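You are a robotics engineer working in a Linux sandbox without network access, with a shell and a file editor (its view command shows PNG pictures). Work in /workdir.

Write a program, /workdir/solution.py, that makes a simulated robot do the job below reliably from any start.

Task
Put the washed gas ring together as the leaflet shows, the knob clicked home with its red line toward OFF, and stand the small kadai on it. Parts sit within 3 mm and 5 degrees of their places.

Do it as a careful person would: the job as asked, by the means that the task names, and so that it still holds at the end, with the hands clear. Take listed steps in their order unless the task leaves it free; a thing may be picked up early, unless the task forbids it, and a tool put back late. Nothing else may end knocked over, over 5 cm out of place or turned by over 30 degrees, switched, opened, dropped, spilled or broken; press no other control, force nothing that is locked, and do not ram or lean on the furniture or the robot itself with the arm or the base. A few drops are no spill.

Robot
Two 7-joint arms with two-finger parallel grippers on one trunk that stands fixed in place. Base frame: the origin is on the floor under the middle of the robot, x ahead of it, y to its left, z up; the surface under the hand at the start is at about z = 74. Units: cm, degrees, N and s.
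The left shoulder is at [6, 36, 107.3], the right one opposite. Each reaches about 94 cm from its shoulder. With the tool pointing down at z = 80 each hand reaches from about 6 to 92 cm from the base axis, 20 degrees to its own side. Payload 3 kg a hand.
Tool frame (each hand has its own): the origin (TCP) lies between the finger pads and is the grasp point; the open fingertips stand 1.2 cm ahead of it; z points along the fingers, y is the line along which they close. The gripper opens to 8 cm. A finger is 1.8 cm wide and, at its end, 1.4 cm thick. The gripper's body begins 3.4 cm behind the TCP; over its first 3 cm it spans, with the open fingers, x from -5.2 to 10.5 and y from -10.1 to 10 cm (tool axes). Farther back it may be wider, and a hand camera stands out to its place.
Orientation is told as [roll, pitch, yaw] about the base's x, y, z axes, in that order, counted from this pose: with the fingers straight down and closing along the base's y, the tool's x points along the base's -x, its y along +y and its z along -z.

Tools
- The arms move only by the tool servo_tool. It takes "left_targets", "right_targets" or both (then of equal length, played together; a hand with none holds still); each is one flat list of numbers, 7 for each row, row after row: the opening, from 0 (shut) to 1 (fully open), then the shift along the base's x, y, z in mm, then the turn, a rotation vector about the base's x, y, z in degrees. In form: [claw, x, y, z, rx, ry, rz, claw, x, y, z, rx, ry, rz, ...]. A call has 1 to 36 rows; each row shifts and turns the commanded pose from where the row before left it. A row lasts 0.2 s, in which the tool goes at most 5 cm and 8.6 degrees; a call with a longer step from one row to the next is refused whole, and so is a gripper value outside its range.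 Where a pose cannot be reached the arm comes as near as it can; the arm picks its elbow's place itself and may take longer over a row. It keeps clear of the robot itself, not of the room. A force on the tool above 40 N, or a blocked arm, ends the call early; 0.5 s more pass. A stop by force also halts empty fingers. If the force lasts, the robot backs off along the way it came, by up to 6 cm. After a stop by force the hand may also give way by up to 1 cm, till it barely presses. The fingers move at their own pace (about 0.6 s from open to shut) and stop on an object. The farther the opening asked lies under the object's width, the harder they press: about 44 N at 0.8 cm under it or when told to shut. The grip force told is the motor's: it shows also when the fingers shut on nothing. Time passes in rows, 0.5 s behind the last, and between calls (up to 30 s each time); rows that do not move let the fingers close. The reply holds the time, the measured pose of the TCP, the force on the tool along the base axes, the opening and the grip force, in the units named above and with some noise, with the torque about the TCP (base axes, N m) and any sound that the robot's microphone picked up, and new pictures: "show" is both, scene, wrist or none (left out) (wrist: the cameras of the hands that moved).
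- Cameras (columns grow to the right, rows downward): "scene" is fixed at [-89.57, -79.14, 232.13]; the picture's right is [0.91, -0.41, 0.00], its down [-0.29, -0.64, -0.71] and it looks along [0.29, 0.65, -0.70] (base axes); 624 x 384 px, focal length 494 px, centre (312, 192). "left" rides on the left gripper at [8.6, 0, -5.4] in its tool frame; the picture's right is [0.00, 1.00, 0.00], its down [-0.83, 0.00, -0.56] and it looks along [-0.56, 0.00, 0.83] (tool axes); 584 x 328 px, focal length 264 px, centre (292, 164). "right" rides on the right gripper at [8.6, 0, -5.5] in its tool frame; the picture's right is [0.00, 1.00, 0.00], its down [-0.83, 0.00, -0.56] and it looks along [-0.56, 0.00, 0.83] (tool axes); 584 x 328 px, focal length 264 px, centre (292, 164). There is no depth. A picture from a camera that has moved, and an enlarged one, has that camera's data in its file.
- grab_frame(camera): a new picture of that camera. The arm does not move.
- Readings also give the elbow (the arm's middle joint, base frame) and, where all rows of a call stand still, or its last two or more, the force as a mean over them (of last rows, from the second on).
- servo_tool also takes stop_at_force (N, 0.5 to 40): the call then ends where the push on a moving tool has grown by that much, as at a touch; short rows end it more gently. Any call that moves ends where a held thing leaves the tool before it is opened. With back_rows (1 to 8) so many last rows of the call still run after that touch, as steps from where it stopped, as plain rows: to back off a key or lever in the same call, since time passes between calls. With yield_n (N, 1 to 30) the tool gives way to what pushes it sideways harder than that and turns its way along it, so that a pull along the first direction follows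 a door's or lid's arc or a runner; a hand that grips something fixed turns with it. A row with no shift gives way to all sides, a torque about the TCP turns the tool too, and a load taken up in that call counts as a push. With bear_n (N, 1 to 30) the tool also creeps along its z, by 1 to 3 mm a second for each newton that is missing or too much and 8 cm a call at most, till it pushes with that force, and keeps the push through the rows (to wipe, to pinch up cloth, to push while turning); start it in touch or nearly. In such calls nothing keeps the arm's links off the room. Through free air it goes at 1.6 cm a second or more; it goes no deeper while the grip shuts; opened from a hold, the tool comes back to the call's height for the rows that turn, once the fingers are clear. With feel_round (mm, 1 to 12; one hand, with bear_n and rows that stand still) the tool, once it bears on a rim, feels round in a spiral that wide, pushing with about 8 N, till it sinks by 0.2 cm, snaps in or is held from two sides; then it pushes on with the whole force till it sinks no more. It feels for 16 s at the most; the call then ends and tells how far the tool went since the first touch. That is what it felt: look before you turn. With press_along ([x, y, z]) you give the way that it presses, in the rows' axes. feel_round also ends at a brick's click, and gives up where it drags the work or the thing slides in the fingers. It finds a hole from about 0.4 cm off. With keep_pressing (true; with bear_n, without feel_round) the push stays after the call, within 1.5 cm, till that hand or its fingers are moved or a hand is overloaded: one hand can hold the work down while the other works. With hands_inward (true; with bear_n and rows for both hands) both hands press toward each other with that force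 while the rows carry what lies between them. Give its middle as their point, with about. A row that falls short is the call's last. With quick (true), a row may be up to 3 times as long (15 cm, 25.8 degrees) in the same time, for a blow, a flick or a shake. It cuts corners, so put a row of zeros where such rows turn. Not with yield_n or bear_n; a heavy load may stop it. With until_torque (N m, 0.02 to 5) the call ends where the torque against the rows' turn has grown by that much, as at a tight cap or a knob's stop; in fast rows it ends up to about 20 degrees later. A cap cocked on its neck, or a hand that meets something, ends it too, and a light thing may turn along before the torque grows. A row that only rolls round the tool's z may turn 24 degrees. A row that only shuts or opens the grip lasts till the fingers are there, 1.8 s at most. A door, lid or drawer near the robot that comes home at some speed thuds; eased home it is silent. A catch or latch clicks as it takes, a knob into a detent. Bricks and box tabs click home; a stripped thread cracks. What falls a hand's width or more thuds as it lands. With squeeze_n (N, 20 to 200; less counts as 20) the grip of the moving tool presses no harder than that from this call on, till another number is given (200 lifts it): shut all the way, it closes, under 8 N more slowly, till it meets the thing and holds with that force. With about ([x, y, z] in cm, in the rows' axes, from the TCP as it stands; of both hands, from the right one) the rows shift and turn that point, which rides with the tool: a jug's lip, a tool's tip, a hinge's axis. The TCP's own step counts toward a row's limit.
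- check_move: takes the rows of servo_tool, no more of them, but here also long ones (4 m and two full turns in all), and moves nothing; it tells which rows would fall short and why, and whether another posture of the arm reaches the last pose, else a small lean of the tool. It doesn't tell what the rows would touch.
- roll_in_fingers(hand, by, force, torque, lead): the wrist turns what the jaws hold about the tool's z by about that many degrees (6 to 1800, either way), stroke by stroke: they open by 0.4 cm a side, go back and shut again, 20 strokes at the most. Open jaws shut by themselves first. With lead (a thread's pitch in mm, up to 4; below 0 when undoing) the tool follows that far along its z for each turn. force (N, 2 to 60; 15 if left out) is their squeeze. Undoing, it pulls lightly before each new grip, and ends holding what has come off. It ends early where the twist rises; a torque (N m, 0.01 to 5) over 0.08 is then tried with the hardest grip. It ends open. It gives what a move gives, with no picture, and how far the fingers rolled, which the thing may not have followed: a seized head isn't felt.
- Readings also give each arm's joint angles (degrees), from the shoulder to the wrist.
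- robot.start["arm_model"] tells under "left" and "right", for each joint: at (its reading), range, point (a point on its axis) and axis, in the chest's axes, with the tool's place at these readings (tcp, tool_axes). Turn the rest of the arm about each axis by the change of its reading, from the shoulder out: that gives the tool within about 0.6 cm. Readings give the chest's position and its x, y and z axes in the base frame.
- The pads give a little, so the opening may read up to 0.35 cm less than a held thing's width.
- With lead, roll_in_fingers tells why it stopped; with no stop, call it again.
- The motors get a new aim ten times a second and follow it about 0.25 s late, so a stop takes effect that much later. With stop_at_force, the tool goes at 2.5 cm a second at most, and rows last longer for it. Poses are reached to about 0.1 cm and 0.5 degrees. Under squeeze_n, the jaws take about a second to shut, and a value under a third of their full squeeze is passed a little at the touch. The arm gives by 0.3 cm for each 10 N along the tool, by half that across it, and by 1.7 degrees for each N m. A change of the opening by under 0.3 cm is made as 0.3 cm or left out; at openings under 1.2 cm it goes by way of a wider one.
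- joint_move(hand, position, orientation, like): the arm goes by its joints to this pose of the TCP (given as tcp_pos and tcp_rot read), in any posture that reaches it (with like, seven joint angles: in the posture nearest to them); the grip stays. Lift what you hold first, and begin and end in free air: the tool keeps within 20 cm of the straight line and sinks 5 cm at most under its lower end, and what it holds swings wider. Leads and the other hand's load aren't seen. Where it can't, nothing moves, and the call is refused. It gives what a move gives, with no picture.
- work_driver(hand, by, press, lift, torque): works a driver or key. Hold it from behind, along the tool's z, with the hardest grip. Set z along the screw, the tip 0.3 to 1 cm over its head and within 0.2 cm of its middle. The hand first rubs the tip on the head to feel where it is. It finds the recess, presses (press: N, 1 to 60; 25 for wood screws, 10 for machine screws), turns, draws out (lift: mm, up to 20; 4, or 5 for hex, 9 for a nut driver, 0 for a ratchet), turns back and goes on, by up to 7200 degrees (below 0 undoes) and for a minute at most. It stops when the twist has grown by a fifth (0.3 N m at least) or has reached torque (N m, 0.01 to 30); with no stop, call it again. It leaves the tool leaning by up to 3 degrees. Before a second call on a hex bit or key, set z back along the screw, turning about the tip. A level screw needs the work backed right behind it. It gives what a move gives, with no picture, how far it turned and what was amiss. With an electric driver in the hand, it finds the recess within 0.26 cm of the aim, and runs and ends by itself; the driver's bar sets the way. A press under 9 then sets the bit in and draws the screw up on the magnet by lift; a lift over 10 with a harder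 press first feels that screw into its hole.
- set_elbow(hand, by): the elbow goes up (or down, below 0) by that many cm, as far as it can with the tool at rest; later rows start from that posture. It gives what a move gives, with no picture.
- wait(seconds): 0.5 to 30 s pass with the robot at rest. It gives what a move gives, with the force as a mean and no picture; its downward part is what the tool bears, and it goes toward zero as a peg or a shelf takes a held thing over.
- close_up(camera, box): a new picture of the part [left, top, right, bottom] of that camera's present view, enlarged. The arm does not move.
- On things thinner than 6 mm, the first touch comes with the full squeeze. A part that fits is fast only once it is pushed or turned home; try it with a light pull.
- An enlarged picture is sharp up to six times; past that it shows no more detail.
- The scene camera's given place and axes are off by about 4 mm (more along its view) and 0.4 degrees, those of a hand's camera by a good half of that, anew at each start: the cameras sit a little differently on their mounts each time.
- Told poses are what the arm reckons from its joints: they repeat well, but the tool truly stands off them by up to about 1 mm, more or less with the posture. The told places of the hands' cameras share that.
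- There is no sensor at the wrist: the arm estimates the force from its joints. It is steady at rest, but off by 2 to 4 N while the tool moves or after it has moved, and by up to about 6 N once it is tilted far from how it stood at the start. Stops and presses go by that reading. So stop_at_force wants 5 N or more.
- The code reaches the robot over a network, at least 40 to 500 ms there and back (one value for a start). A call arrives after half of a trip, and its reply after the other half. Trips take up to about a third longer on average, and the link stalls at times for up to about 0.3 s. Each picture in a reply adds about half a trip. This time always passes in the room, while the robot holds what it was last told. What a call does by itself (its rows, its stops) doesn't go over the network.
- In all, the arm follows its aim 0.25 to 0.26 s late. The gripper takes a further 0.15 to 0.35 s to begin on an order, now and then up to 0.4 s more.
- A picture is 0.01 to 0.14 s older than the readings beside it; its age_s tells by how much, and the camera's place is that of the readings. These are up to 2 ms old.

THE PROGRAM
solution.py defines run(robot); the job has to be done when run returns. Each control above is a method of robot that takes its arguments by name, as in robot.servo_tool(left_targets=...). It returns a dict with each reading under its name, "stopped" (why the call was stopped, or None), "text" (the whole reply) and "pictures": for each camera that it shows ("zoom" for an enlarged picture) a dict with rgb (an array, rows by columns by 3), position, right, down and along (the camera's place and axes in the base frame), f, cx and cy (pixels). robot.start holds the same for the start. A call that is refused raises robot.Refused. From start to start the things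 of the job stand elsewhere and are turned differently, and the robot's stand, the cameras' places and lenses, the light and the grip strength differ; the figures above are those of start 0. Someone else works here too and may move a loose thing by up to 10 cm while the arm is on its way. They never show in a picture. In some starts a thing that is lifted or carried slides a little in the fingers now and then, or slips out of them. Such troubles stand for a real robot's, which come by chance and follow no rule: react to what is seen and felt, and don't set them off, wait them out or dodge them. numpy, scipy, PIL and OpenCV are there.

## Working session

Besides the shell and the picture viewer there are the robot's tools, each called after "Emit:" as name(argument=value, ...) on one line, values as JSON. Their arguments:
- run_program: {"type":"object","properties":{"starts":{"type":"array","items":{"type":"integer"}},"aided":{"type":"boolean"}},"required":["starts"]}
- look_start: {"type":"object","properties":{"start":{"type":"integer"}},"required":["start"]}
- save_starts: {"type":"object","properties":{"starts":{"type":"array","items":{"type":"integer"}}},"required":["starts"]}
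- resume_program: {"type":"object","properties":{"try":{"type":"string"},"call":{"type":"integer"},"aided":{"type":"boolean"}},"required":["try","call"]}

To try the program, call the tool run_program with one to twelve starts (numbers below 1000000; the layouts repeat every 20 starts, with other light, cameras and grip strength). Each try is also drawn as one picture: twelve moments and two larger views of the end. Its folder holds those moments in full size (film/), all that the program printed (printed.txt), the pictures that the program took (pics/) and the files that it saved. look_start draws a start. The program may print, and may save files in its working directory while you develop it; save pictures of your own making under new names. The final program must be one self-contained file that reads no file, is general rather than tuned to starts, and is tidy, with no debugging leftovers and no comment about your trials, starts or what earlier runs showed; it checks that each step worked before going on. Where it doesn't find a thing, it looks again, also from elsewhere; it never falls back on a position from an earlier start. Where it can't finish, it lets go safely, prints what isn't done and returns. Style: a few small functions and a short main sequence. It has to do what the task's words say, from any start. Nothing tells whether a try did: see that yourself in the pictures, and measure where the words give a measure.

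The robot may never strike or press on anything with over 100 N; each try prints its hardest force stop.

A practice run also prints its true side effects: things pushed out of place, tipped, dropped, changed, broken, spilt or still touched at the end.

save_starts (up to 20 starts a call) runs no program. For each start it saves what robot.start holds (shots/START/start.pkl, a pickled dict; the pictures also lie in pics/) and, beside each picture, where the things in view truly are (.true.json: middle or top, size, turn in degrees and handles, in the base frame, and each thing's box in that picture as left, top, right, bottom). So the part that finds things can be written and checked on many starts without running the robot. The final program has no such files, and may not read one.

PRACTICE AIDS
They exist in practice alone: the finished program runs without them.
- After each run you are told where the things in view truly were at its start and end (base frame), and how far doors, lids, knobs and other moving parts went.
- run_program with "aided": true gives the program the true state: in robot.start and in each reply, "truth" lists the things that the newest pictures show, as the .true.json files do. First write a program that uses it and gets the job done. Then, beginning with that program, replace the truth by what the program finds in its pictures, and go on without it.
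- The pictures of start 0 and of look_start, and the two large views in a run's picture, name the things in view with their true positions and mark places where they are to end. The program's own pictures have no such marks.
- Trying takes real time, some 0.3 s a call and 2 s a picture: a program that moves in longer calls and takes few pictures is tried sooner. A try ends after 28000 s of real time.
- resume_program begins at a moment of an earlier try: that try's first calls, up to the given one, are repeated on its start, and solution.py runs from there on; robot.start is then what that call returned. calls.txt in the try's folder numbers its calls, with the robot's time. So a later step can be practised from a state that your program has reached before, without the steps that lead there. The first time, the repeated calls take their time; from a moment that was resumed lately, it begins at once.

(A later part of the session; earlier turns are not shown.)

Emit:
run_program(starts=[3,4,5,6,7,8], aided=true)

```text
start 3: the program ran to its end; ended at 426 s after 326 calls; force stops 0; side effects: none; picture: runs/017_start3/film.png
truly, at the start (base frame, cm): single gas ring middle [53.4, 12.6, 78.2], turned -100.0 degrees; round drip tray middle [41.9, 51.2, 75.0], turned -88.0 degrees; grey burner base middle [44.9, -7.7, 75.5], turned -17.0 degrees; brass flame ring middle [38.8, -16.2, 75.0], turned 180.0 degrees; black burner top middle [46.1, -21.6, 75.1], turned -94.0 degrees; four prong pot rest middle [60.2, 51.1, 77.4], turned -95.0 degrees; small aluminium kadai middle [59.8, -19.5, 77.5], turned -94.0 degrees; black gas ring knob middle [46.8, -28.3, 75.6], turned -90.0 degrees; gas ring leaflet middle [82.7, 13.0, 87.3], turned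 -90.0 degrees; teal drying tray middle [51.8, -18.9, 74.6], turned -94.0 degrees; blue drying tray middle [51.3, 46.2, 74.6], turned -88.0 degrees
truly, at the end (base frame, cm): single gas ring middle [53.4, 12.6, 78.2], turned -100.0 degrees; round drip tray middle [56.1, 12.1, 80.6], turned -91.0 degrees; four prong pot rest middle [56.2, 12.1, 83.0], turned -100.0 degrees; small aluminium kadai middle [56.2, 12.2, 89.1], turned -100.0 degrees; black gas ring knob middle [42.4, 6.9, 81.5], turned -98.0 degrees; blue drying tray middle [51.3, 46.2, 74.6], turned -88.0 degrees
w 2.79 F [ 0.  -1.5  0.5]
 374.1 #296    see r o066 kadai score 0.71 vis 0.75 [55.92 12.09 86.14 | -0.0 -0.0 -10.2]  err [-0.28 -0.11  0.14] yaw -0.2 truetilt 0
 374.1 #296 NOT SEATED kadai [-0.22 -0.07 0.18 | -0.0 -0.0 -0.9] TRUE [0.04 0.08 0.  ] yaw 0 tilt 0
 374.1 #297 grip kadai right [48.62 14.96 89.64 | -19.0 0.0 68.6] seat [56.15 12.12 85.96 | -0.0 0.0 -9.2] clear 2.0
 376.4 #300    see r o067 kadai score 0.70 vis 0.76 [55.89 12.10 86.21 | -0.0 0.0 -10.1]  err [-0.31 -0.1   0.21] yaw -0.1 truetilt 0
 379.0 #303    see r o068 kadai score 0.70 vis 0.46 [56.27 12.23 85.94 | 0.0 -0.0 -11.2]  err [ 0.07  0.03 -0.06] yaw -1.2 truetilt 0
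 379.0 #303 SETBACK the kadai has been moved [47.54, 15.36, 93.0]
the kadai has been moved
 380.8 #304    open 2.8 w 2.79 F [ 0.  -0.1 -0.7]
 418.8 #324 survey stove [43.04 9.98 79.97 | -0.0 0.0 -9.2] err [ 0.02 -0.18 -0.03] yaw 0.8 truetilt 0
 418.8 #324 survey kadai MISSING [56.20 12.20 86.00 | 0.0 0.0 -10.0]0
Not done: kadai
 426.3 #326 END cpu 27

start 4: the program ran to its end; ended at 730 s after 432 calls; force stops 0; side effects: none; picture: runs/017_start4/film.png
truly, at the start (base frame, cm): single gas ring middle [46.1, 12.5, 78.2], turned -82.0 degrees; grey burner base middle [42.1, -12.9, 75.5], turned 88.0 degrees; brass flame ring middle [34.4, -8.6, 75.0], turned -83.0 degrees; black burner top middle [41.5, -20.2, 75.1], turned -90.0 degrees; four prong pot rest middle [55.1, 39.3, 77.4], turned -92.0 degrees; small aluminium kadai middle [55.0, -17.0, 77.5], turned -90.0 degrees; black gas ring knob middle [33.1, -34.5, 75.2], turned 98.0 degrees; yellow napkin middle [66.1, -45.9, 74.6], its own corners [[58.7, -45.8, 74.1], [48.4, -55.4, 74.2], [67.1, -39.7, 74.2], [85.5, -39.3, 74.9]], 54% lying open; gas ring leaflet middle [78.3, 11.8, 87.3], turned -89.0 degrees; teal drying tray middle [47.0, -17.0, 74.6], turned -90.0 degrees
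truly, at the end (base frame, cm): single gas ring middle [46.1, 12.5, 78.2], turned -82.0 degrees; round drip tray middle [48.9, 12.9, 80.6], turned -79.0 degrees; brass flame ring middle [48.9, 12.8, 83.5], turned -72.0 degrees; four prong pot rest middle [49.0, 12.9, 83.0], turned -82.0 degrees; small aluminium kadai middle [48.9, 12.8, 89.1], turned -84.0 degrees; black gas ring knob middle [37.4, 3.8, 81.5], turned -84.0 degrees; blue drying tray middle [47.6, 43.2, 74.6], turned -92.0 degrees
 left [59.93 15.89 83.50 | -19.0 -0.0 -69.5] seat [48.99 12.83 85.96 | -0.0 0.0 7.5] clear 2.0
 670.7 #404    NOT FOUND kadai 0.29 o059
 670.7 #404       search left kadai 0.39 [46.69 10.71 80.00 | 0.0 0.0 -16.4]
 670.7 #404 SETBACK the kadai is not where it was [64.45, 17.62, 97.68]
the kadai is not where it was
 672.6 #405    open 2.8 w 2.78 F [-0.4 -0.6 -2.2]
 709.0 #424 survey stove [37.06 7.01 79.96 | -0.0 0.0 7.5] err [ 0.08  0.03 -0.04] yaw -0.5 truetilt 0
 709.0 #424 survey kadai [48.15 8.85 80.00 | -0.0 0.0 1.0] err [-0.75 -3.95 -6.  ] yaw -5.0 truetilt 0
 712.6 #426 grip kadai right [40.44 10.25 83.50 | -19.0 0.0 79.7] seat [48.99 12.83 85.96 | -0.0 0.0 7.5] clear 1.4
 718.6 #428    NOT FOUND kadai 0.35 o060
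 718.6 #428       search right kadai 0.19 [52.86 17.96 80.00 | -0.0 0.0 -20.3]
 718.6 #428 SETBACK the kadai is not where it was [35.63, 11.12, 97.75]
the kadai is not where it was
Not done: kadai
 720.5 #429    open 2.85 w 2.85 F [ 1.  -0.4 -0.9]
 729.8 #432 END cpu 39

start 5: the program ran to its end; ended at 299 s after 223 calls; force stops 0; side effects: none; picture: runs/017_start5/film.png
truly, at the start (base frame, cm): single gas ring middle [42.9, 28.3, 78.2], turned -88.0 degrees; round drip tray middle [38.8, 68.0, 75.0], turned -91.0 degrees; grey burner base middle [41.9, 4.0, 75.5], turned 89.0 degrees; brass flame ring middle [33.8, 7.3, 75.0], turned 9.0 degrees; black burner top middle [40.8, -4.5, 75.1], turned -91.0 degrees; four prong pot rest middle [55.6, 59.0, 77.4], turned -91.0 degrees; small aluminium kadai middle [54.4, -1.6, 77.5], turned -91.0 degrees; black gas ring knob middle [39.8, -13.0, 75.6], turned -154.0 degrees; teal drying tray middle [46.4, -1.4, 74.6], turned -91.0 degrees; gas ring leaflet middle [78.0, 28.0, 87.3], turned -90.0 degrees; blue drying tray middle [48.0, 62.7, 74.6], turned -91.0 degrees
truly, at the end (base frame, cm): single gas ring middle [42.9, 28.2, 78.2], turned -88.0 degrees; round drip tray middle [45.6, 28.3, 80.6], turned -92.0 degrees; grey burner base middle [45.7, 28.3, 82.3], turned 85.0 degrees; brass flame ring middle [45.6, 28.4, 83.5], turned 9.0 degrees; black burner top middle [45.6, 28.3, 84.2], turned -92.0 degrees; four prong pot rest middle [45.7, 28.4, 83.0], turned -88.0 degrees; small aluminium kadai middle [45.7, 28.3, 89.1], turned -90.0 degrees; black gas ring knob middle [33.3, 20.4, 81.5], turned -88.0 degrees; blue drying tray middle [48.0, 62.7, 74.6], turned -91.0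 degrees
.6 truetilt 0
 268.0 #203    open 0 w 0.28 F [ 1.6 -0.5 -0.1]
 270.1 #206    see r o046 kadai score 0.74 vis 0.24 [54.39 -1.43 76.39 | -0.1 -0.3 0.5]  err [-0.01 -0.03  0.09] yaw 0.5 truetilt 0
 270.1 #206    held [0.15 -6.29 -5.89 | -3.7 18.2 -100.5] was [-0.00 -6.27 -5.86 | -3.8 18.6 -101.9] w 0.28
 276.3 #210    see r o047 kadai score 0.86 vis 0.24 [42.99 31.90 91.69 | 0.1 -0.2 1.7]  err [-0.01 -0.   -0.01] yaw 1.7 truetilt 0
 276.3 #211    see r o048 stove score 0.78 vis 0.22 [33.27 23.67 79.92 | -0.0 0.1 2.0]  err [ 0.01  0.01 -0.08] yaw -0.0 truetilt 0
 279.4 #214    see r o049 kadai score 0.87 vis 0.24 [45.71 28.29 89.12 | 0.1 -0.2 2.0]  err [ 0.01 -0.01  0.02] yaw 2.0 truetilt 0
 287.4 #218    open 2.8 w 2.78 F [-1.3  0.5 -0.2]
 291.4 #222    see r o050 kadai score 0.74 vis 0.76 [45.59 28.19 86.16 | -0.0 0.0 1.6]  err [-0.11 -0.11  0.16] yaw 1.6 truetilt 0
 291.4 #222 SEATED kadai [-0.12 -0.12 0.25 | -0.0 0.0 -0.4] TRUE [ 0.01 -0.01  0.  ] yaw -2 tilt 0
 299.3 #223 END cpu 17

start 6: the program ran to its end; ended at 361 s after 192 calls; force stops 0; side effects: none; picture: runs/017_start6/film.png
truly, at the start (base frame, cm): single gas ring middle [44.9, 12.6, 78.2], turned -96.0 degrees; round drip tray middle [38.1, 48.4, 75.0], turned -93.0 degrees; grey burner base middle [41.5, -8.2, 75.5], turned -90.0 degrees; brass flame ring middle [34.5, -14.2, 75.0], turned -90.0 degrees; black burner top middle [41.5, -20.2, 75.1], turned -90.0 degrees; four prong pot rest middle [54.4, 38.8, 77.4], turned -93.0 degrees; small aluminium kadai middle [55.0, -17.0, 77.5], turned -90.0 degrees; black gas ring knob middle [37.3, -33.1, 75.2], turned -66.0 degrees; gas ring leaflet middle [78.0, 14.5, 87.3], turned -91.0 degrees; teal drying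 tray middle [47.0, -17.0, 74.6], turned -90.0 degrees; yellow napkin middle [66.1, -45.9, 74.6], its own corners [[58.7, -45.8, 74.1], [48.4, -55.4, 74.2], [67.1, -39.7, 74.2], [85.5, -39.3, 74.9]], 54% lying open; blue drying tray middle [47.0, 42.8, 74.6], turned -93.0 degrees
truly, at the end (base frame, cm): single gas ring middle [44.9, 12.6, 78.2], turned -96.0 degrees; round drip tray middle [48.8, 11.6, 81.6], turned -90.0 degrees; grey burner base middle [40.7, -15.3, 77.0], turned 138.0 degrees; brass flame ring middle [34.4, -14.2, 75.0], turned -90.0 degrees; black burner top middle [41.5, -20.2, 75.1], turned -90.0 degrees; four prong pot rest middle [54.4, 38.8, 77.4], turned -93.0 degrees; small aluminium kadai middle [55.0, -17.0, 77.5], turned -90.0 degrees; black gas ring knob middle [37.3, -33.1, 75.2], turned -66.0 degrees; blue drying tray middle [47.0, 42.8, 74.6], turned -93.0 degrees
14.17 74.40 | -0.0 0.0 0.0] err [-0.13  0.03 -0.  ] yaw 0.0 truetilt 0
 338.9 #183 survey burner top [41.39 -20.16 74.40 | 0.0 -0.0 -0.0] err [-0.11  0.04 -0.  ] yaw 0.0 truetilt 0
 338.9 #183 survey pot rest [54.44 39.03 74.40 | 0.0 -0.0 42.4] err [ 0.04  0.23 -0.  ] yaw 0.4 truetilt 0
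 338.9 #183 survey knob [37.26 -33.13 74.00 | 0.0 0.0 115.2] err [-0.04 -0.03 -0.  ] yaw 1.2 truetilt 0
 338.9 #183 survey kadai [54.86 -17.09 74.40 | -0.0 -0.0 -0.1] err [-0.14 -0.09  0.  ] yaw -0.1 truetilt 0
 344.9 #185 grip burner base right [46.52 7.59 81.70 | 0.0 0.0 50.0] seat [47.59 12.29 81.20 | 0.0 -0.0 -6.3] clear 1.2
 348.9 #187    NOT FOUND burner base 0.35 o023
 348.9 #187       search right burner base 0.22 [47.91 6.37 80.00 | 0.0 0.0 -0.0]
 348.9 #187 SETBACK the burner base is not where it was [46.52, 7.51, 89.7]
the burner base is not where it was
Not done: burner base, flame ring, burner top, pot rest, knob, kadai
 350.4 #188    open 6.8 w 6.79 F [0.5 0.4 1.4]
 360.7 #192 END cpu 37

start 7: the program ran to its end; ended at 943 s after 608 calls; force stops 0; side effects: none; picture: runs/017_start7/film.png
truly, at the start (base frame, cm): single gas ring middle [66.5, 8.0, 78.2], turned -101.0 degrees; round drip tray middle [54.3, 47.4, 75.0], turned -90.0 degrees; grey burner base middle [56.5, -13.2, 75.5], turned -90.0 degrees; brass flame ring middle [49.5, -19.2, 75.0], turned -90.0 degrees; black burner top middle [56.5, -25.2, 75.1], turned -90.0 degrees; four prong pot rest middle [71.0, 38.6, 77.4], turned -90.0 degrees; small aluminium kadai middle [70.0, -22.0, 77.5], turned -90.0 degrees; black gas ring knob middle [60.4, -38.8, 75.2], turned 173.0 degrees; teal drying tray middle [62.0, -22.0, 74.6], turned -90.0 degrees; gas ring leaflet middle [93.0, 8.0, 87.3], turned -90.0 degrees; yellow napkin middle [81.1, -50.9, 74.6], its own corners [[73.7, -50.8, 74.1], [63.4, -60.4, 74.2], [82.1, -44.7, 74.2], [100.5, -44.3, 74.9]], 54% lying open
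truly, at the end (base frame, cm): single gas ring middle [66.5, 8.0, 78.2], turned -101.0 degrees; round drip tray middle [69.3, 7.5, 80.6], turned -100.0 degrees; brass flame ring middle [69.3, 7.4, 83.5], turned -98.0 degrees; four prong pot rest middle [69.4, 7.6, 83.0], turned -101.0 degrees; small aluminium kadai middle [69.2, 7.3, 89.1], turned -102.0 degrees; black gas ring knob middle [55.4, 2.5, 81.5], turned -101.0 degrees
rip kadai right [59.16 6.42 83.50 | -19.0 0.0 84.0] seat [68.99 7.72 86.00 | 0.0 0.0 -10.9] clear 1.1
 884.7 #580    NOT FOUND kadai 0.45 o100
 884.7 #580       search right kadai 0.27 [72.13 8.47 80.00 | -0.0 -0.0 7.6]
 884.7 #580 SETBACK the kadai is not where it was [54.4, 6.9, 97.69]
the kadai is not where it was
 886.6 #581    open 2.8 w 2.77 F [0.4 1.4 1.2]
 921.5 #600 survey stove [55.84 5.93 80.00 | 0.0 -0.0 -10.9] err [-0.23  0.18  0.  ] yaw 0.1 truetilt 0
 921.5 #600 survey kadai [68.33 3.88 80.00 | 0.0 -0.0 -14.2] err [-0.87 -3.42 -6.  ] yaw -2.2 truetilt 0
 926.2 #602 grip kadai left [62.51 -1.37 83.50 | 19.0 0.0 -48.0] seat [69.00 7.67 86.00 | 0.0 -0.0 -10.9] clear 1.2
 932.0 #604    NOT FOUND kadai 0.20 o101
 932.0 #604       search left kadai 0.36 [71.85 8.52 80.00 | -0.0 0.0 -47.5]
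 932.0 #604 SETBACK the kadai is not where it was [58.95, -4.62, 97.7]
the kadai is not where it was
Not done: kadai
 933.9 #605    open 2.8 w 2.77 F [ 1.1 -1.6 -0.6]
 943.1 #608 END cpu 44

start 8: the program ran to its end; ended at 800 s after 446 calls; force stops 0; side effects: none; picture: runs/017_start8/film.png
truly, at the start (base frame, cm): single gas ring middle [50.8, 14.0, 78.2], turned -83.0 degrees; round drip tray middle [35.9, 49.4, 75.0], turned -88.0 degrees; grey burner base middle [41.9, -7.2, 75.5], turned -87.0 degrees; brass flame ring middle [34.5, -12.2, 75.0], turned -97.0 degrees; black burner top middle [42.5, -19.2, 75.1], turned -87.0 degrees; four prong pot rest middle [53.1, 41.3, 77.4], turned -88.0 degrees; small aluminium kadai middle [55.8, -15.4, 77.5], turned -87.0 degrees; black gas ring knob middle [32.2, -34.3, 75.2], turned -89.0 degrees; gas ring leaflet middle [78.0, 13.0, 87.3], turned -90.0 degrees; teal drying tray middle [47.8, -15.8, 74.6], turned -87.0 degrees; blue drying tray middle [45.3, 44.6, 74.6], turned -88.0 degrees; yellow napkin middle [66.1, -45.9, 74.6], its own corners [[58.7, -45.8, 74.1], [48.4, -55.4, 74.2], [67.1, -39.7, 74.2], [85.5, -39.3, 74.9]], 54% lying open
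truly, at the end (base frame, cm): single gas ring middle [50.8, 14.0, 78.2], turned -83.0 degrees; round drip tray middle [53.6, 14.3, 80.6], turned -81.0 degrees; grey burner base middle [53.6, 14.4, 82.3], turned -80.0 degrees; brass flame ring middle [53.6, 14.4, 83.5], turned -91.0 degrees; black burner top middle [53.5, 14.4, 84.2], turned -85.0 degrees; four prong pot rest middle [53.5, 14.4, 83.0], turned -83.0 degrees; small aluminium kadai middle [53.7, 14.4, 89.1], turned -85.0 degrees; black gas ring knob middle [41.9, 5.4, 81.5], turned -83.0 degrees; blue drying tray middle [45.3, 44.6, 74.6], turned -88.0 degrees
grip kadai left [43.80 12.89 83.50 | 19.0 0.0 -62.7] seat [53.53 14.40 85.93 | -0.0 0.1 6.6] clear 2.0
 738.7 #418    NOT FOUND kadai 0.34 o066
 738.7 #418       search left kadai 0.30 [56.82 13.85 80.00 | 0.0 0.0 -71.8]
 738.7 #418 SETBACK the kadai is not where it was [39.48, 10.64, 97.77]
the kadai is not where it was
 740.7 #419    open 2.8 w 2.77 F [0.  1.1 0.3]
 778.6 #438 survey stove [41.51 8.76 79.94 | -0.0 0.1 6.6] err [-0.08  0.13 -0.06] yaw -0.4 truetilt 0
 778.6 #438 survey kadai [50.92 16.33 80.00 | -0.0 0.0 13.9] err [-2.78  1.93 -6.  ] yaw 8.9 truetilt 0
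 783.3 #440 grip kadai left [43.83 12.99 83.50 | 19.0 -0.0 -64.8] seat [53.53 14.40 85.93 | -0.0 0.1 6.6] clear 2.0
 789.0 #442    NOT FOUND kadai 0.33 o067
 789.0 #442       search left kadai 0.31 [56.73 13.93 80.00 | -0.0 0.0 -63.4]
 789.0 #442 SETBACK the kadai is not where it was [39.46, 10.94, 97.7]
the kadai is not where it was
Not done: kadai
 791.2 #443    open 2.8 w 2.77 F [0.2 1.1 0. ]
 799.4 #446 END cpu 39
```

```bash
cd /workdir; for s in 3 4 5 7 8; do echo == $s; grep -E "SEATED|SETBACK|heard|click|thud" runs/017_start$s/printed.txt | head -14| cut -c1-150; done; echo == 6; grep -vE "survey|search" runs/017_start6/printed.txt | head -60 | cut -c1-170
```

```text
== 3
  48.6 #35 SEATED drip tray [0.02 0.03 -0.19 | 0.0 0.0 -0.0] TRUE [-0.04 -0.03  0.  ] yaw 0 tilt 0
  81.7 #64 SEATED burner base [-0.02 0.05 -0.04 | -0.0 0.0 -0.0] TRUE [-0.04 -0.03  0.  ] yaw 0 tilt 0
 116.6 #93 SEATED flame ring [0.01 -0.04 0.00 | -0.0 0.0 0.0] TRUE [ 0.05 -0.02  0.  ] yaw 0 tilt 0
 141.5 #109 SETBACK the part has slipped out of the fingers [46.0, -21.65, 87.67]
 201.9 #148 SEATED burner top [-0.11 0.03 0.02 | -0.0 -0.0 -0.0] TRUE [ 0.05 -0.02  0.  ] yaw 0 tilt 0
 235.7 #176 SEATED pot rest [-0.00 -0.10 -0.11 | -0.0 0.0 -0.2] TRUE [ 0.03 -0.05  0.  ] yaw -0 tilt 0
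 282.6 #214 SEATED knob [0.01 -0.06 -0.01 | 0.0 0.0 1.5] TRUE [-0.02  0.04  0.  ] yaw 2 tilt 0
 316.7 #242 NOT SEATED kadai [-0.34 -0.28 0.14 | 0.0 -0.0 -0.8] TRUE [-0.03 -0.13  0.  ] yaw 0 tilt 0
 345.0 #269 NOT SEATED kadai [-0.36 -0.23 0.19 | -0.0 -0.0 -1.5] TRUE [-0.04 -0.03  0.  ] yaw -1 tilt 0
 374.1 #296 NOT SEATED kadai [-0.22 -0.07 0.18 | -0.0 -0.0 -0.9] TRUE [0.04 0.08 0.  ] yaw 0 tilt 0
 379.0 #303 SETBACK the kadai has been moved [47.54, 15.36, 93.0]
== 4
  53.9 #36 SEATED drip tray [0.03 0.05 -0.09 | 0.0 0.0 -0.0] TRUE [ 0.04 -0.    0.  ] yaw 0 tilt 0
  92.0 #66 SEATED burner base [-0.03 -0.07 -0.04 | -0.0 -0.0 -0.0] TRUE [ 0.02 -0.1   0.  ] yaw 0 tilt 0
 137.3 #97 SEATED flame ring [0.05 -0.01 0.01 | -0.0 0.0 0.0] TRUE [ 0.04 -0.    0.  ] yaw 0 tilt 0
 175.7 #126 SEATED burner top [-0.03 -0.00 0.05 | 0.0 -0.0 -0.0] TRUE [ 0.14 -0.02  0.  ] yaw 0 tilt 0
 219.6 #156 SEATED pot rest [-0.03 -0.07 -0.09 | -0.0 0.0 -0.1] TRUE [ 0.08 -0.11  0.  ] yaw -0 tilt 0
 280.7 #200 SEATED knob [-0.01 0.01 -0.01 | -0.0 0.0 -1.3] TRUE [0.1  0.03 0.  ] yaw -2 tilt 0
 317.4 #228 NOT SEATED kadai [-0.32 -0.09 0.25 | 0.0 -0.0 -1.3] TRUE [ 0.02 -0.1   0.  ] yaw -2 tilt 0
 323.2 #235 SETBACK the kadai has been moved [40.59, 16.72, 93.2]
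 375.4 #260 SETBACK the kadai is not where it was [64.37, 17.82, 97.64]
 424.2 #284 SETBACK the kadai is not where it was [64.34, 17.96, 97.67]
 473.5 #308 SETBACK the kadai is not where it was [64.55, 17.47, 97.68]
 523.0 #332 SETBACK the kadai is not where it was [64.57, 17.52, 97.74]
 571.8 #356 SETBACK the kadai is not where it was [64.65, 17.48, 97.68]
 621.2 #380 SETBACK the kadai is not where it was [64.6, 17.62, 97.63]
== 5
  52.2 #35 SEATED drip tray [-0.03 0.02 -0.20 | 0.0 0.0 -0.0] TRUE [-0.09 -0.1   0.  ] yaw 0 tilt 0
  88.7 #64 SEATED burner base [0.01 -0.06 -0.07 | -0.0 0.0 -0.0] TRUE [ 0.01 -0.11  0.  ] yaw 0 tilt 0
 125.3 #93 SEATED flame ring [0.00 0.02 0.02 | 0.0 0.0 -0.0] TRUE [-0.09 -0.1   0.  ] yaw 0 tilt 0
 162.9 #122 SEATED burner top [-0.03 -0.03 -0.00 | -0.0 -0.0 -0.0] TRUE [-0.09 -0.1   0.  ] yaw 0 tilt 0
 199.4 #150 SEATED pot rest [-0.00 -0.01 -0.08 | 0.0 0.0 -0.1] TRUE [ 0.   -0.01  0.  ] yaw -0 tilt 0
 254.4 #194 SEATED knob [-0.03 -0.06 0.05 | 0.0 0.0 0.2] TRUE [0.04 0.07 0.  ] yaw 0 tilt 0
 291.4 #222 SEATED kadai [-0.12 -0.12 0.25 | -0.0 0.0 -0.4] TRUE [ 0.01 -0.01  0.  ] yaw -2 tilt 0
== 7
  51.3 #35 SEATED drip tray [0.05 0.06 -0.16 | 0.0 0.0 -0.0] TRUE [0.05 0.03 0.  ] yaw 0 tilt 0
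  86.7 #64 SEATED burner base [0.05 0.02 -0.08 | 0.0 -0.0 0.0] TRUE [0.05 0.03 0.  ] yaw 0 tilt 0
 123.7 #93 SEATED flame ring [-0.02 -0.03 -0.00 | 0.0 0.0 0.0] TRUE [-0.04  0.01  0.  ] yaw 0 tilt 0
 168.6 #124 SEATED burner top [-0.07 -0.09 0.06 | 0.0 -0.0 0.0] TRUE [-0.04  0.01  0.  ] yaw 0 tilt 0
 211.6 #154 SEATED pot rest [0.02 0.12 -0.12 | 0.0 -0.0 0.3] TRUE [0.2  0.01 0.  ] yaw 0 tilt 0
 285.7 #213 SETBACK the knob does not go onto its seat [55.56, 2.57, 86.12]
 389.0 #285 SETBACK the knob does not go onto its seat [55.51, 2.56, 86.4]
 491.0 #356 SETBACK the knob does not go onto its seat [55.53, 2.63, 86.47]
 581.8 #420 SEATED knob [-0.14 0.11 -0.01 | -0.0 0.0 0.4] TRUE [-0.02  0.05  0.  ] yaw 0 tilt 0
 618.6 #448 NOT SEATED kadai [-0.03 -0.27 0.09 | -0.0 0.0 -0.0] TRUE [-0.01 -0.18  0.  ] yaw -1 tilt 0
 624.0 #455 SETBACK the kadai has been moved [60.08, 7.16, 92.98]
 675.0 #480 SETBACK the kadai is not where it was [58.76, -4.46, 97.68]
 701.4 #492 SETBACK the kadai is not where it was [54.34, 6.98, 97.67]
 727.0 #504 SETBACK the kadai is not where it was [54.39, 6.85, 97.78]
== 8
  55.0 #36 SEATED drip tray [0.02 -0.04 -0.06 | 0.0 0.0 -0.0] TRUE [ 0.01 -0.15  0.  ] yaw 0 tilt 0
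  93.5 #65 SEATED burner base [0.01 0.04 -0.05 | -0.0 -0.0 -0.0] TRUE [0.04 0.05 0.  ] yaw 0 tilt 0
 132.7 #94 SEATED flame ring [-0.01 0.03 0.01 | -0.0 0.0 0.0] TRUE [0.04 0.05 0.  ] yaw 0 tilt 0
 180.0 #125 SEATED burner top [-0.04 0.05 0.04 | -0.0 -0.0 0.0] TRUE [-0.06  0.06  0.  ] yaw 0 tilt 0
 226.2 #155 SEATED pot rest [0.04 -0.01 -0.09 | 0.0 -0.0 -0.2] TRUE [-0.    0.08  0.  ] yaw -0 tilt 0
 283.0 #194 SEATED knob [0.01 0.02 0.03 | -0.0 0.0 -0.3] TRUE [0.05 0.08 0.  ] yaw 0 tilt 0
 321.5 #222 NOT SEATED kadai [-0.19 -0.01 0.33 | -0.0 -0.0 -1.7] TRUE [0.14 0.03 0.  ] yaw -2 tilt 0
 328.0 #229 SETBACK the kadai has been moved [45.47, 18.81, 93.19]
 390.9 #258 SETBACK the kadai is not where it was [70.22, 10.54, 91.72]
 446.7 #283 SETBACK the kadai is not where it was [46.44, 0.03, 97.73]
 495.9 #307 SETBACK the kadai is not where it was [39.56, 10.52, 97.58]
 554.8 #335 SETBACK the kadai is not where it was [70.3, 10.53, 91.7]
 619.2 #364 SETBACK the kadai is not where it was [69.67, 10.44, 91.73]
 683.5 #393 SETBACK the kadai is not where it was [70.61, 10.33, 91.6]
== 6
  11.0 #6 trays [('[46.95 42.57 74.00 | 0.0 0.0 87.4]', 28.5, 35.6), ('[47.00 -16.62 74.00 | 0.0 0.0 90.0]', 28.8, 35.5)]
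  19.0 #8 grip drip tray left [38.05 48.55 76.10 | 0.0 0.0 -10.0] seat [47.60 12.23 80.00 | 0.0 -0.0 -6.2] clear 1.3
  23.6 #12    see l o001 drip tray score 0.83 vis 0.90 [38.13 48.43 74.39 | 0.0 0.0 0.0]  err [ 0.03  0.03 -0.01] yaw 0.0 truetilt 0
  25.6 #15    see l o002 drip tray score 0.86 vis 0.80 [38.10 48.48 74.41 | 0.0 -0.0 0.3]  err [0.   0.08 0.01] yaw 0.0 truetilt 0
  31.6 #17    open 0 w 5.48 F [0.3 0.9 1.3]
  33.7 #20    see l o003 drip tray score 0.84 vis 0.61 [38.07 48.38 76.47 | 0.2 -0.3 0.3]  err [-0.03  0.08  0.07] yaw 0.0 truetilt 0
  39.4 #24    see l o004 drip tray score 0.62 vis 0.61 [42.39 13.81 85.03 | 0.1 -0.2 -6.0]  err [-0.01  0.01  0.13] yaw 0.0 truetilt 0
  39.4 #25    see l o005 stove score 0.74 vis 0.69 [34.79 9.53 80.00 | 0.0 -0.0 -6.2]  err [0.07 0.09 0.  ] yaw -0.2 truetilt 0
  41.8 #28    see l o006 drip tray score 0.65 vis 0.61 [47.76 12.31 83.14 | -0.3 -0.3 -6.2]  err [0.06 0.01 0.14] yaw 0.0 truetilt 0
  52.7 #36    see l o007 drip tray score 0.69 vis 0.90 [47.81 12.37 80.01 | 0.0 -0.0 -6.2]  err [0.01 0.07 0.01] yaw 0.0 truetilt 0
  52.7 #36 SEATED drip tray [0.05 0.02 0.01 | 0.0 -0.0 -0.0] TRUE [ 0.13 -0.01  0.  ] yaw 0 tilt 0
  52.7 #37 grip burner base left [41.43 -8.20 76.10 | -0.0 0.0 -60.0] seat [47.76 12.36 81.20 | 0.0 -0.0 -6.2] clear 0.9
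  57.8 #41    see l o008 burner base score 0.73 vis 0.79 [41.57 -8.14 74.41 | 0.0 -0.0 1.5]  err [0.07 0.06 0.01] yaw 0.0 truetilt 0
  59.8 #44    see l o009 burner base score 0.76 vis 0.73 [41.56 -8.15 74.38 | 0.0 -0.0 -0.9]  err [ 0.06  0.05 -0.02] yaw 0.0 truetilt 0
  65.8 #46    open 0 w 5.34 F [ 0.4  0.3 -0.2]
  67.8 #49    see l o010 burner base score 0.76 vis 0.66 [41.55 -8.15 76.40 | 0.0 -0.4 -0.8]  err [0.05 0.05 0.  ] yaw 0.0 truetilt 0
  71.8 #51    ! servo_tool stopped in row 6 (left hand): the held thing left the tool; the commanded pose is now the  None
  71.8 #51 SETBACK the part has slipped out of the fingers [45.53, 4.9, 89.11]
the part has slipped out of the fingers
  73.4 #52    open 6.8 w 6.81 F [-0.6  0.2 -1.9]
  97.4 #62 grip burner base left [43.42 12.31 81.70 | -0.0 -0.0 -20.0] seat [47.52 12.28 81.20 | -0.0 0.0 -6.1] clear 1.3
 101.4 #65    see l o011 burner base score 0.60 vis 0.80 [46.04 12.84 80.93 | 3.3 -1.7 -8.6]  err [ 5.34 28.14  7.23] yaw 0.0 truetilt 90
 101.4 #66 grip burner base left [45.98 12.75 82.63 | 3.5 -1.1 -18.6] seat [47.52 12.28 81.20 | -0.0 0.0 -6.1] clear 1.3
 103.9 #69    see l o012 burner base score 0.61 vis 0.80 [46.30 12.77 81.06 | -0.0 -0.0 -7.5]  err [ 5.6  28.07  7.36] yaw 0.0 truetilt 90
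 106.0 #72    see l o013 burner base score 0.52 vis 0.74 [46.32 12.82 80.48 | 0.0 -0.0 -12.0]  err [ 5.62 28.12  6.78] yaw 0.0 truetilt 90
 106.0 #72 SETBACK the burner base has been moved [46.29, 12.75, 86.28]
the burner base has been moved
 107.6 #73    open 6.8 w 6.79 F [ 0.9 -0.5  1.8]
 131.5 #83 grip burner base left [43.53 12.22 81.70 | -0.0 0.0 -20.0] seat [47.53 12.19 81.20 | -0.0 0.0 -5.9] clear 1.2
 135.5 #86    see l o014 burner base score 0.59 vis 0.80 [46.18 12.71 80.86 | -1.8 -4.2 0.8]  err [ 5.48 28.01  7.16] yaw 0.0 truetilt 90
 135.5 #87 grip burner base left [46.05 12.77 82.55 | -0.3 -4.6 -19.3] seat [47.53 12.19 81.20 | -0.0 0.0 -5.9] clear 1.3
 138.1 #90    see l o015 burner base score 0.60 vis 0.80 [46.36 12.81 80.85 | -0.0 -0.0 -2.1]  err [ 5.66 28.11  7.15] yaw 0.0 truetilt 90
 140.1 #93    see l o016 burner base score 0.52 vis 0.73 [46.32 12.96 80.49 | -0.0 -0.0 -5.7]  err [ 5.62 28.26  6.79] yaw 0.0 truetilt 90
 146.5 #95    open 0 w 5.02 F [-3.2  1.3 -1.4]
 148.1 #96    ! servo_tool stopped in row 6 (left hand): the held thing left the tool; the commanded pose is now the  None
 148.1 #96 SETBACK the part has slipped out of the fingers [46.37, 12.98, 84.03]
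the part has slipped out of the fingers
 149.7 #97    open 6.8 w 6.76 F [ 0.1  1.8 -1. ]
 172.3 #107 grip burner base right [46.74 7.51 81.70 | -0.0 0.0 50.0] seat [47.57 12.32 81.20 | -0.0 -0.0 -5.8] clear 1.1
 176.2 #109    NOT FOUND burner base 0.33 o017
 176.2 #109 SETBACK the burner base is not where it was [46.77, 7.55, 89.68]
the burner base is not where it was
 177.8 #110    open 6.8 w 6.79 F [-1.9  0.3  0.8]
 201.2 #120 grip burner base right [46.55 7.50 81.70 | 0.0 0.0 50.0] seat [47.53 12.34 81.20 | 0.0 0.0 -5.4] clear 1.2
 205.2 #122    NOT FOUND burner base 0.22 o018
 205.2 #122 SETBACK the burner base is not where it was [46.55, 7.43, 89.69]
the burner base is not where it was
 206.7 #123    open 6.8 w 6.79 F [-0.1  0.2  0.6]
 230.0 #133 grip burner base right [46.73 7.48 81.70 | -0.0 0.0 50.0] seat [47.62 12.29 81.20 | -0.0 -0.0 -5.8] clear 1.1
 234.1 #135    NOT FOUND burner base 0.22 o019
 234.1 #135 SETBACK the burner base is not where it was [46.73, 7.46, 89.69]
the burner base is not where it was
 235.6 #136    open 6.8 w 6.79 F [-0.1  1.   0.5]
 258.9 #146 grip burner base right [46.69 7.51 81.70 | 0.0 0.0 50.0] seat [47.57 12.27 81.20 | 0.0 -0.0 -6.0] clear 1.1
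 262.8 #148    NOT FOUND burner base 0.20 o020
 262.8 #148 SETBACK the burner base is not where it was [46.63, 7.48, 89.72]
the burner base is not where it was
 264.3 #149    open 6.8 w 6.79 F [-0.5  1.   1. ]
 287.4 #159 grip burner base right [46.57 7.55 81.70 | -0.0 0.0 50.0] seat [47.57 12.36 81.20 | 0.0 -0.0 -5.7] clear 1.2
 291.4 #161    NOT FOUND burner base 0.39 o021
```

```bash
cd /workdir; ls runs/017_start6/pics | head -60 | tr '\n' ' '; sed -n 48,66p runs/017_start6/calls.txt | cut -c1-200; grep -h -E "held \[|left the tool" runs/01[67]_*/printed.txt | wc -l; for d in runs/01[4567]_*; do echo $d $(grep -c "held \[" $d/printed.txt) $(grep -c "left the tool" $d/printed.txt) $(grep -c " open 0 " $d/printed.txt); done; python3 -c "import mujoco" ; python3 -c "import pybullet"
```

```text
000_left.json 000_left.png 000_right.json 000_right.png 000_scene.json 000_scene.png 006_left.json 006_left.png 007_right.json 007_right.png 013_left.json 013_left.png 014_zoom.json 014_zoom.png 017_left.json 017_left.png 018_zoom.json 018_zoom.png 023_left.json 023_left.png 024_zoom.json 024_zoom.png 028_left.json 028_left.png 029_zoom.json 029_zoom.png 030_zoom.json 030_zoom.png 033_left.json 033_left.png 034_zoom.json 034_zoom.png 042_left.json 042_left.png 043_zoom.json 043_zoom.png 048_left.json 048_left.png 049_zoom.json 049_zoom.png 052_left.json 052_left.png 053_zoom.json 053_zoom.png 058_left.json 058_left.png 059_zoom.json 059_zoom.png 073_left.json 073_left.png 074_right.json 074_right.png 079_left.json 079_left.png 080_zoom.json 080_zoom.png 084_left.json 084_left.png 085_zoom.json 085_zoom.png 48 68.0 s grab_frame
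49 68.3 s close_up
50 70.0 s servo_tool
51 71.8 s servo_tool
52 73.4 s servo_tool
53 75.5 s servo_tool
54 76.9 s servo_tool
55 78.4 s servo_tool
56 83.0 s servo_tool
57 85.7 s servo_tool
58 89.9 s servo_tool
59 90.1 s grab_frame
60 90.3 s grab_frame
61 97.4 s servo_tool
62 97.6 s check_move
63 101.4 s servo_tool
64 101.5 s grab_frame
65 101.9 s close_up
66 102.5 s check_move
90
runs/014_start0 12 0 8
runs/014_start2 1 5 3
runs/014_start3 29 0 17
runs/014_start4 7 0 10
runs/015_start1 6 0 8
runs/015_start3 7 0 9
runs/016_start0 4 0 8
runs/016_start2 16 3 12
runs/016_start3 25 1 16
runs/016_start4 6 0 9
runs/016_start5 1 0 8
runs/016_start6 12 0 15
runs/017_start3 5 1 10
runs/017_start4 5 0 7
runs/017_start5 2 0 7
runs/017_start6 0 2 3
runs/017_start7 3 0 10
runs/017_start8 4 0 7Traceback (most recent call last):
  File "<string>", line 1, in <module>
    import pybullet
ModuleNotFoundError: No module named 'pybullet'
```

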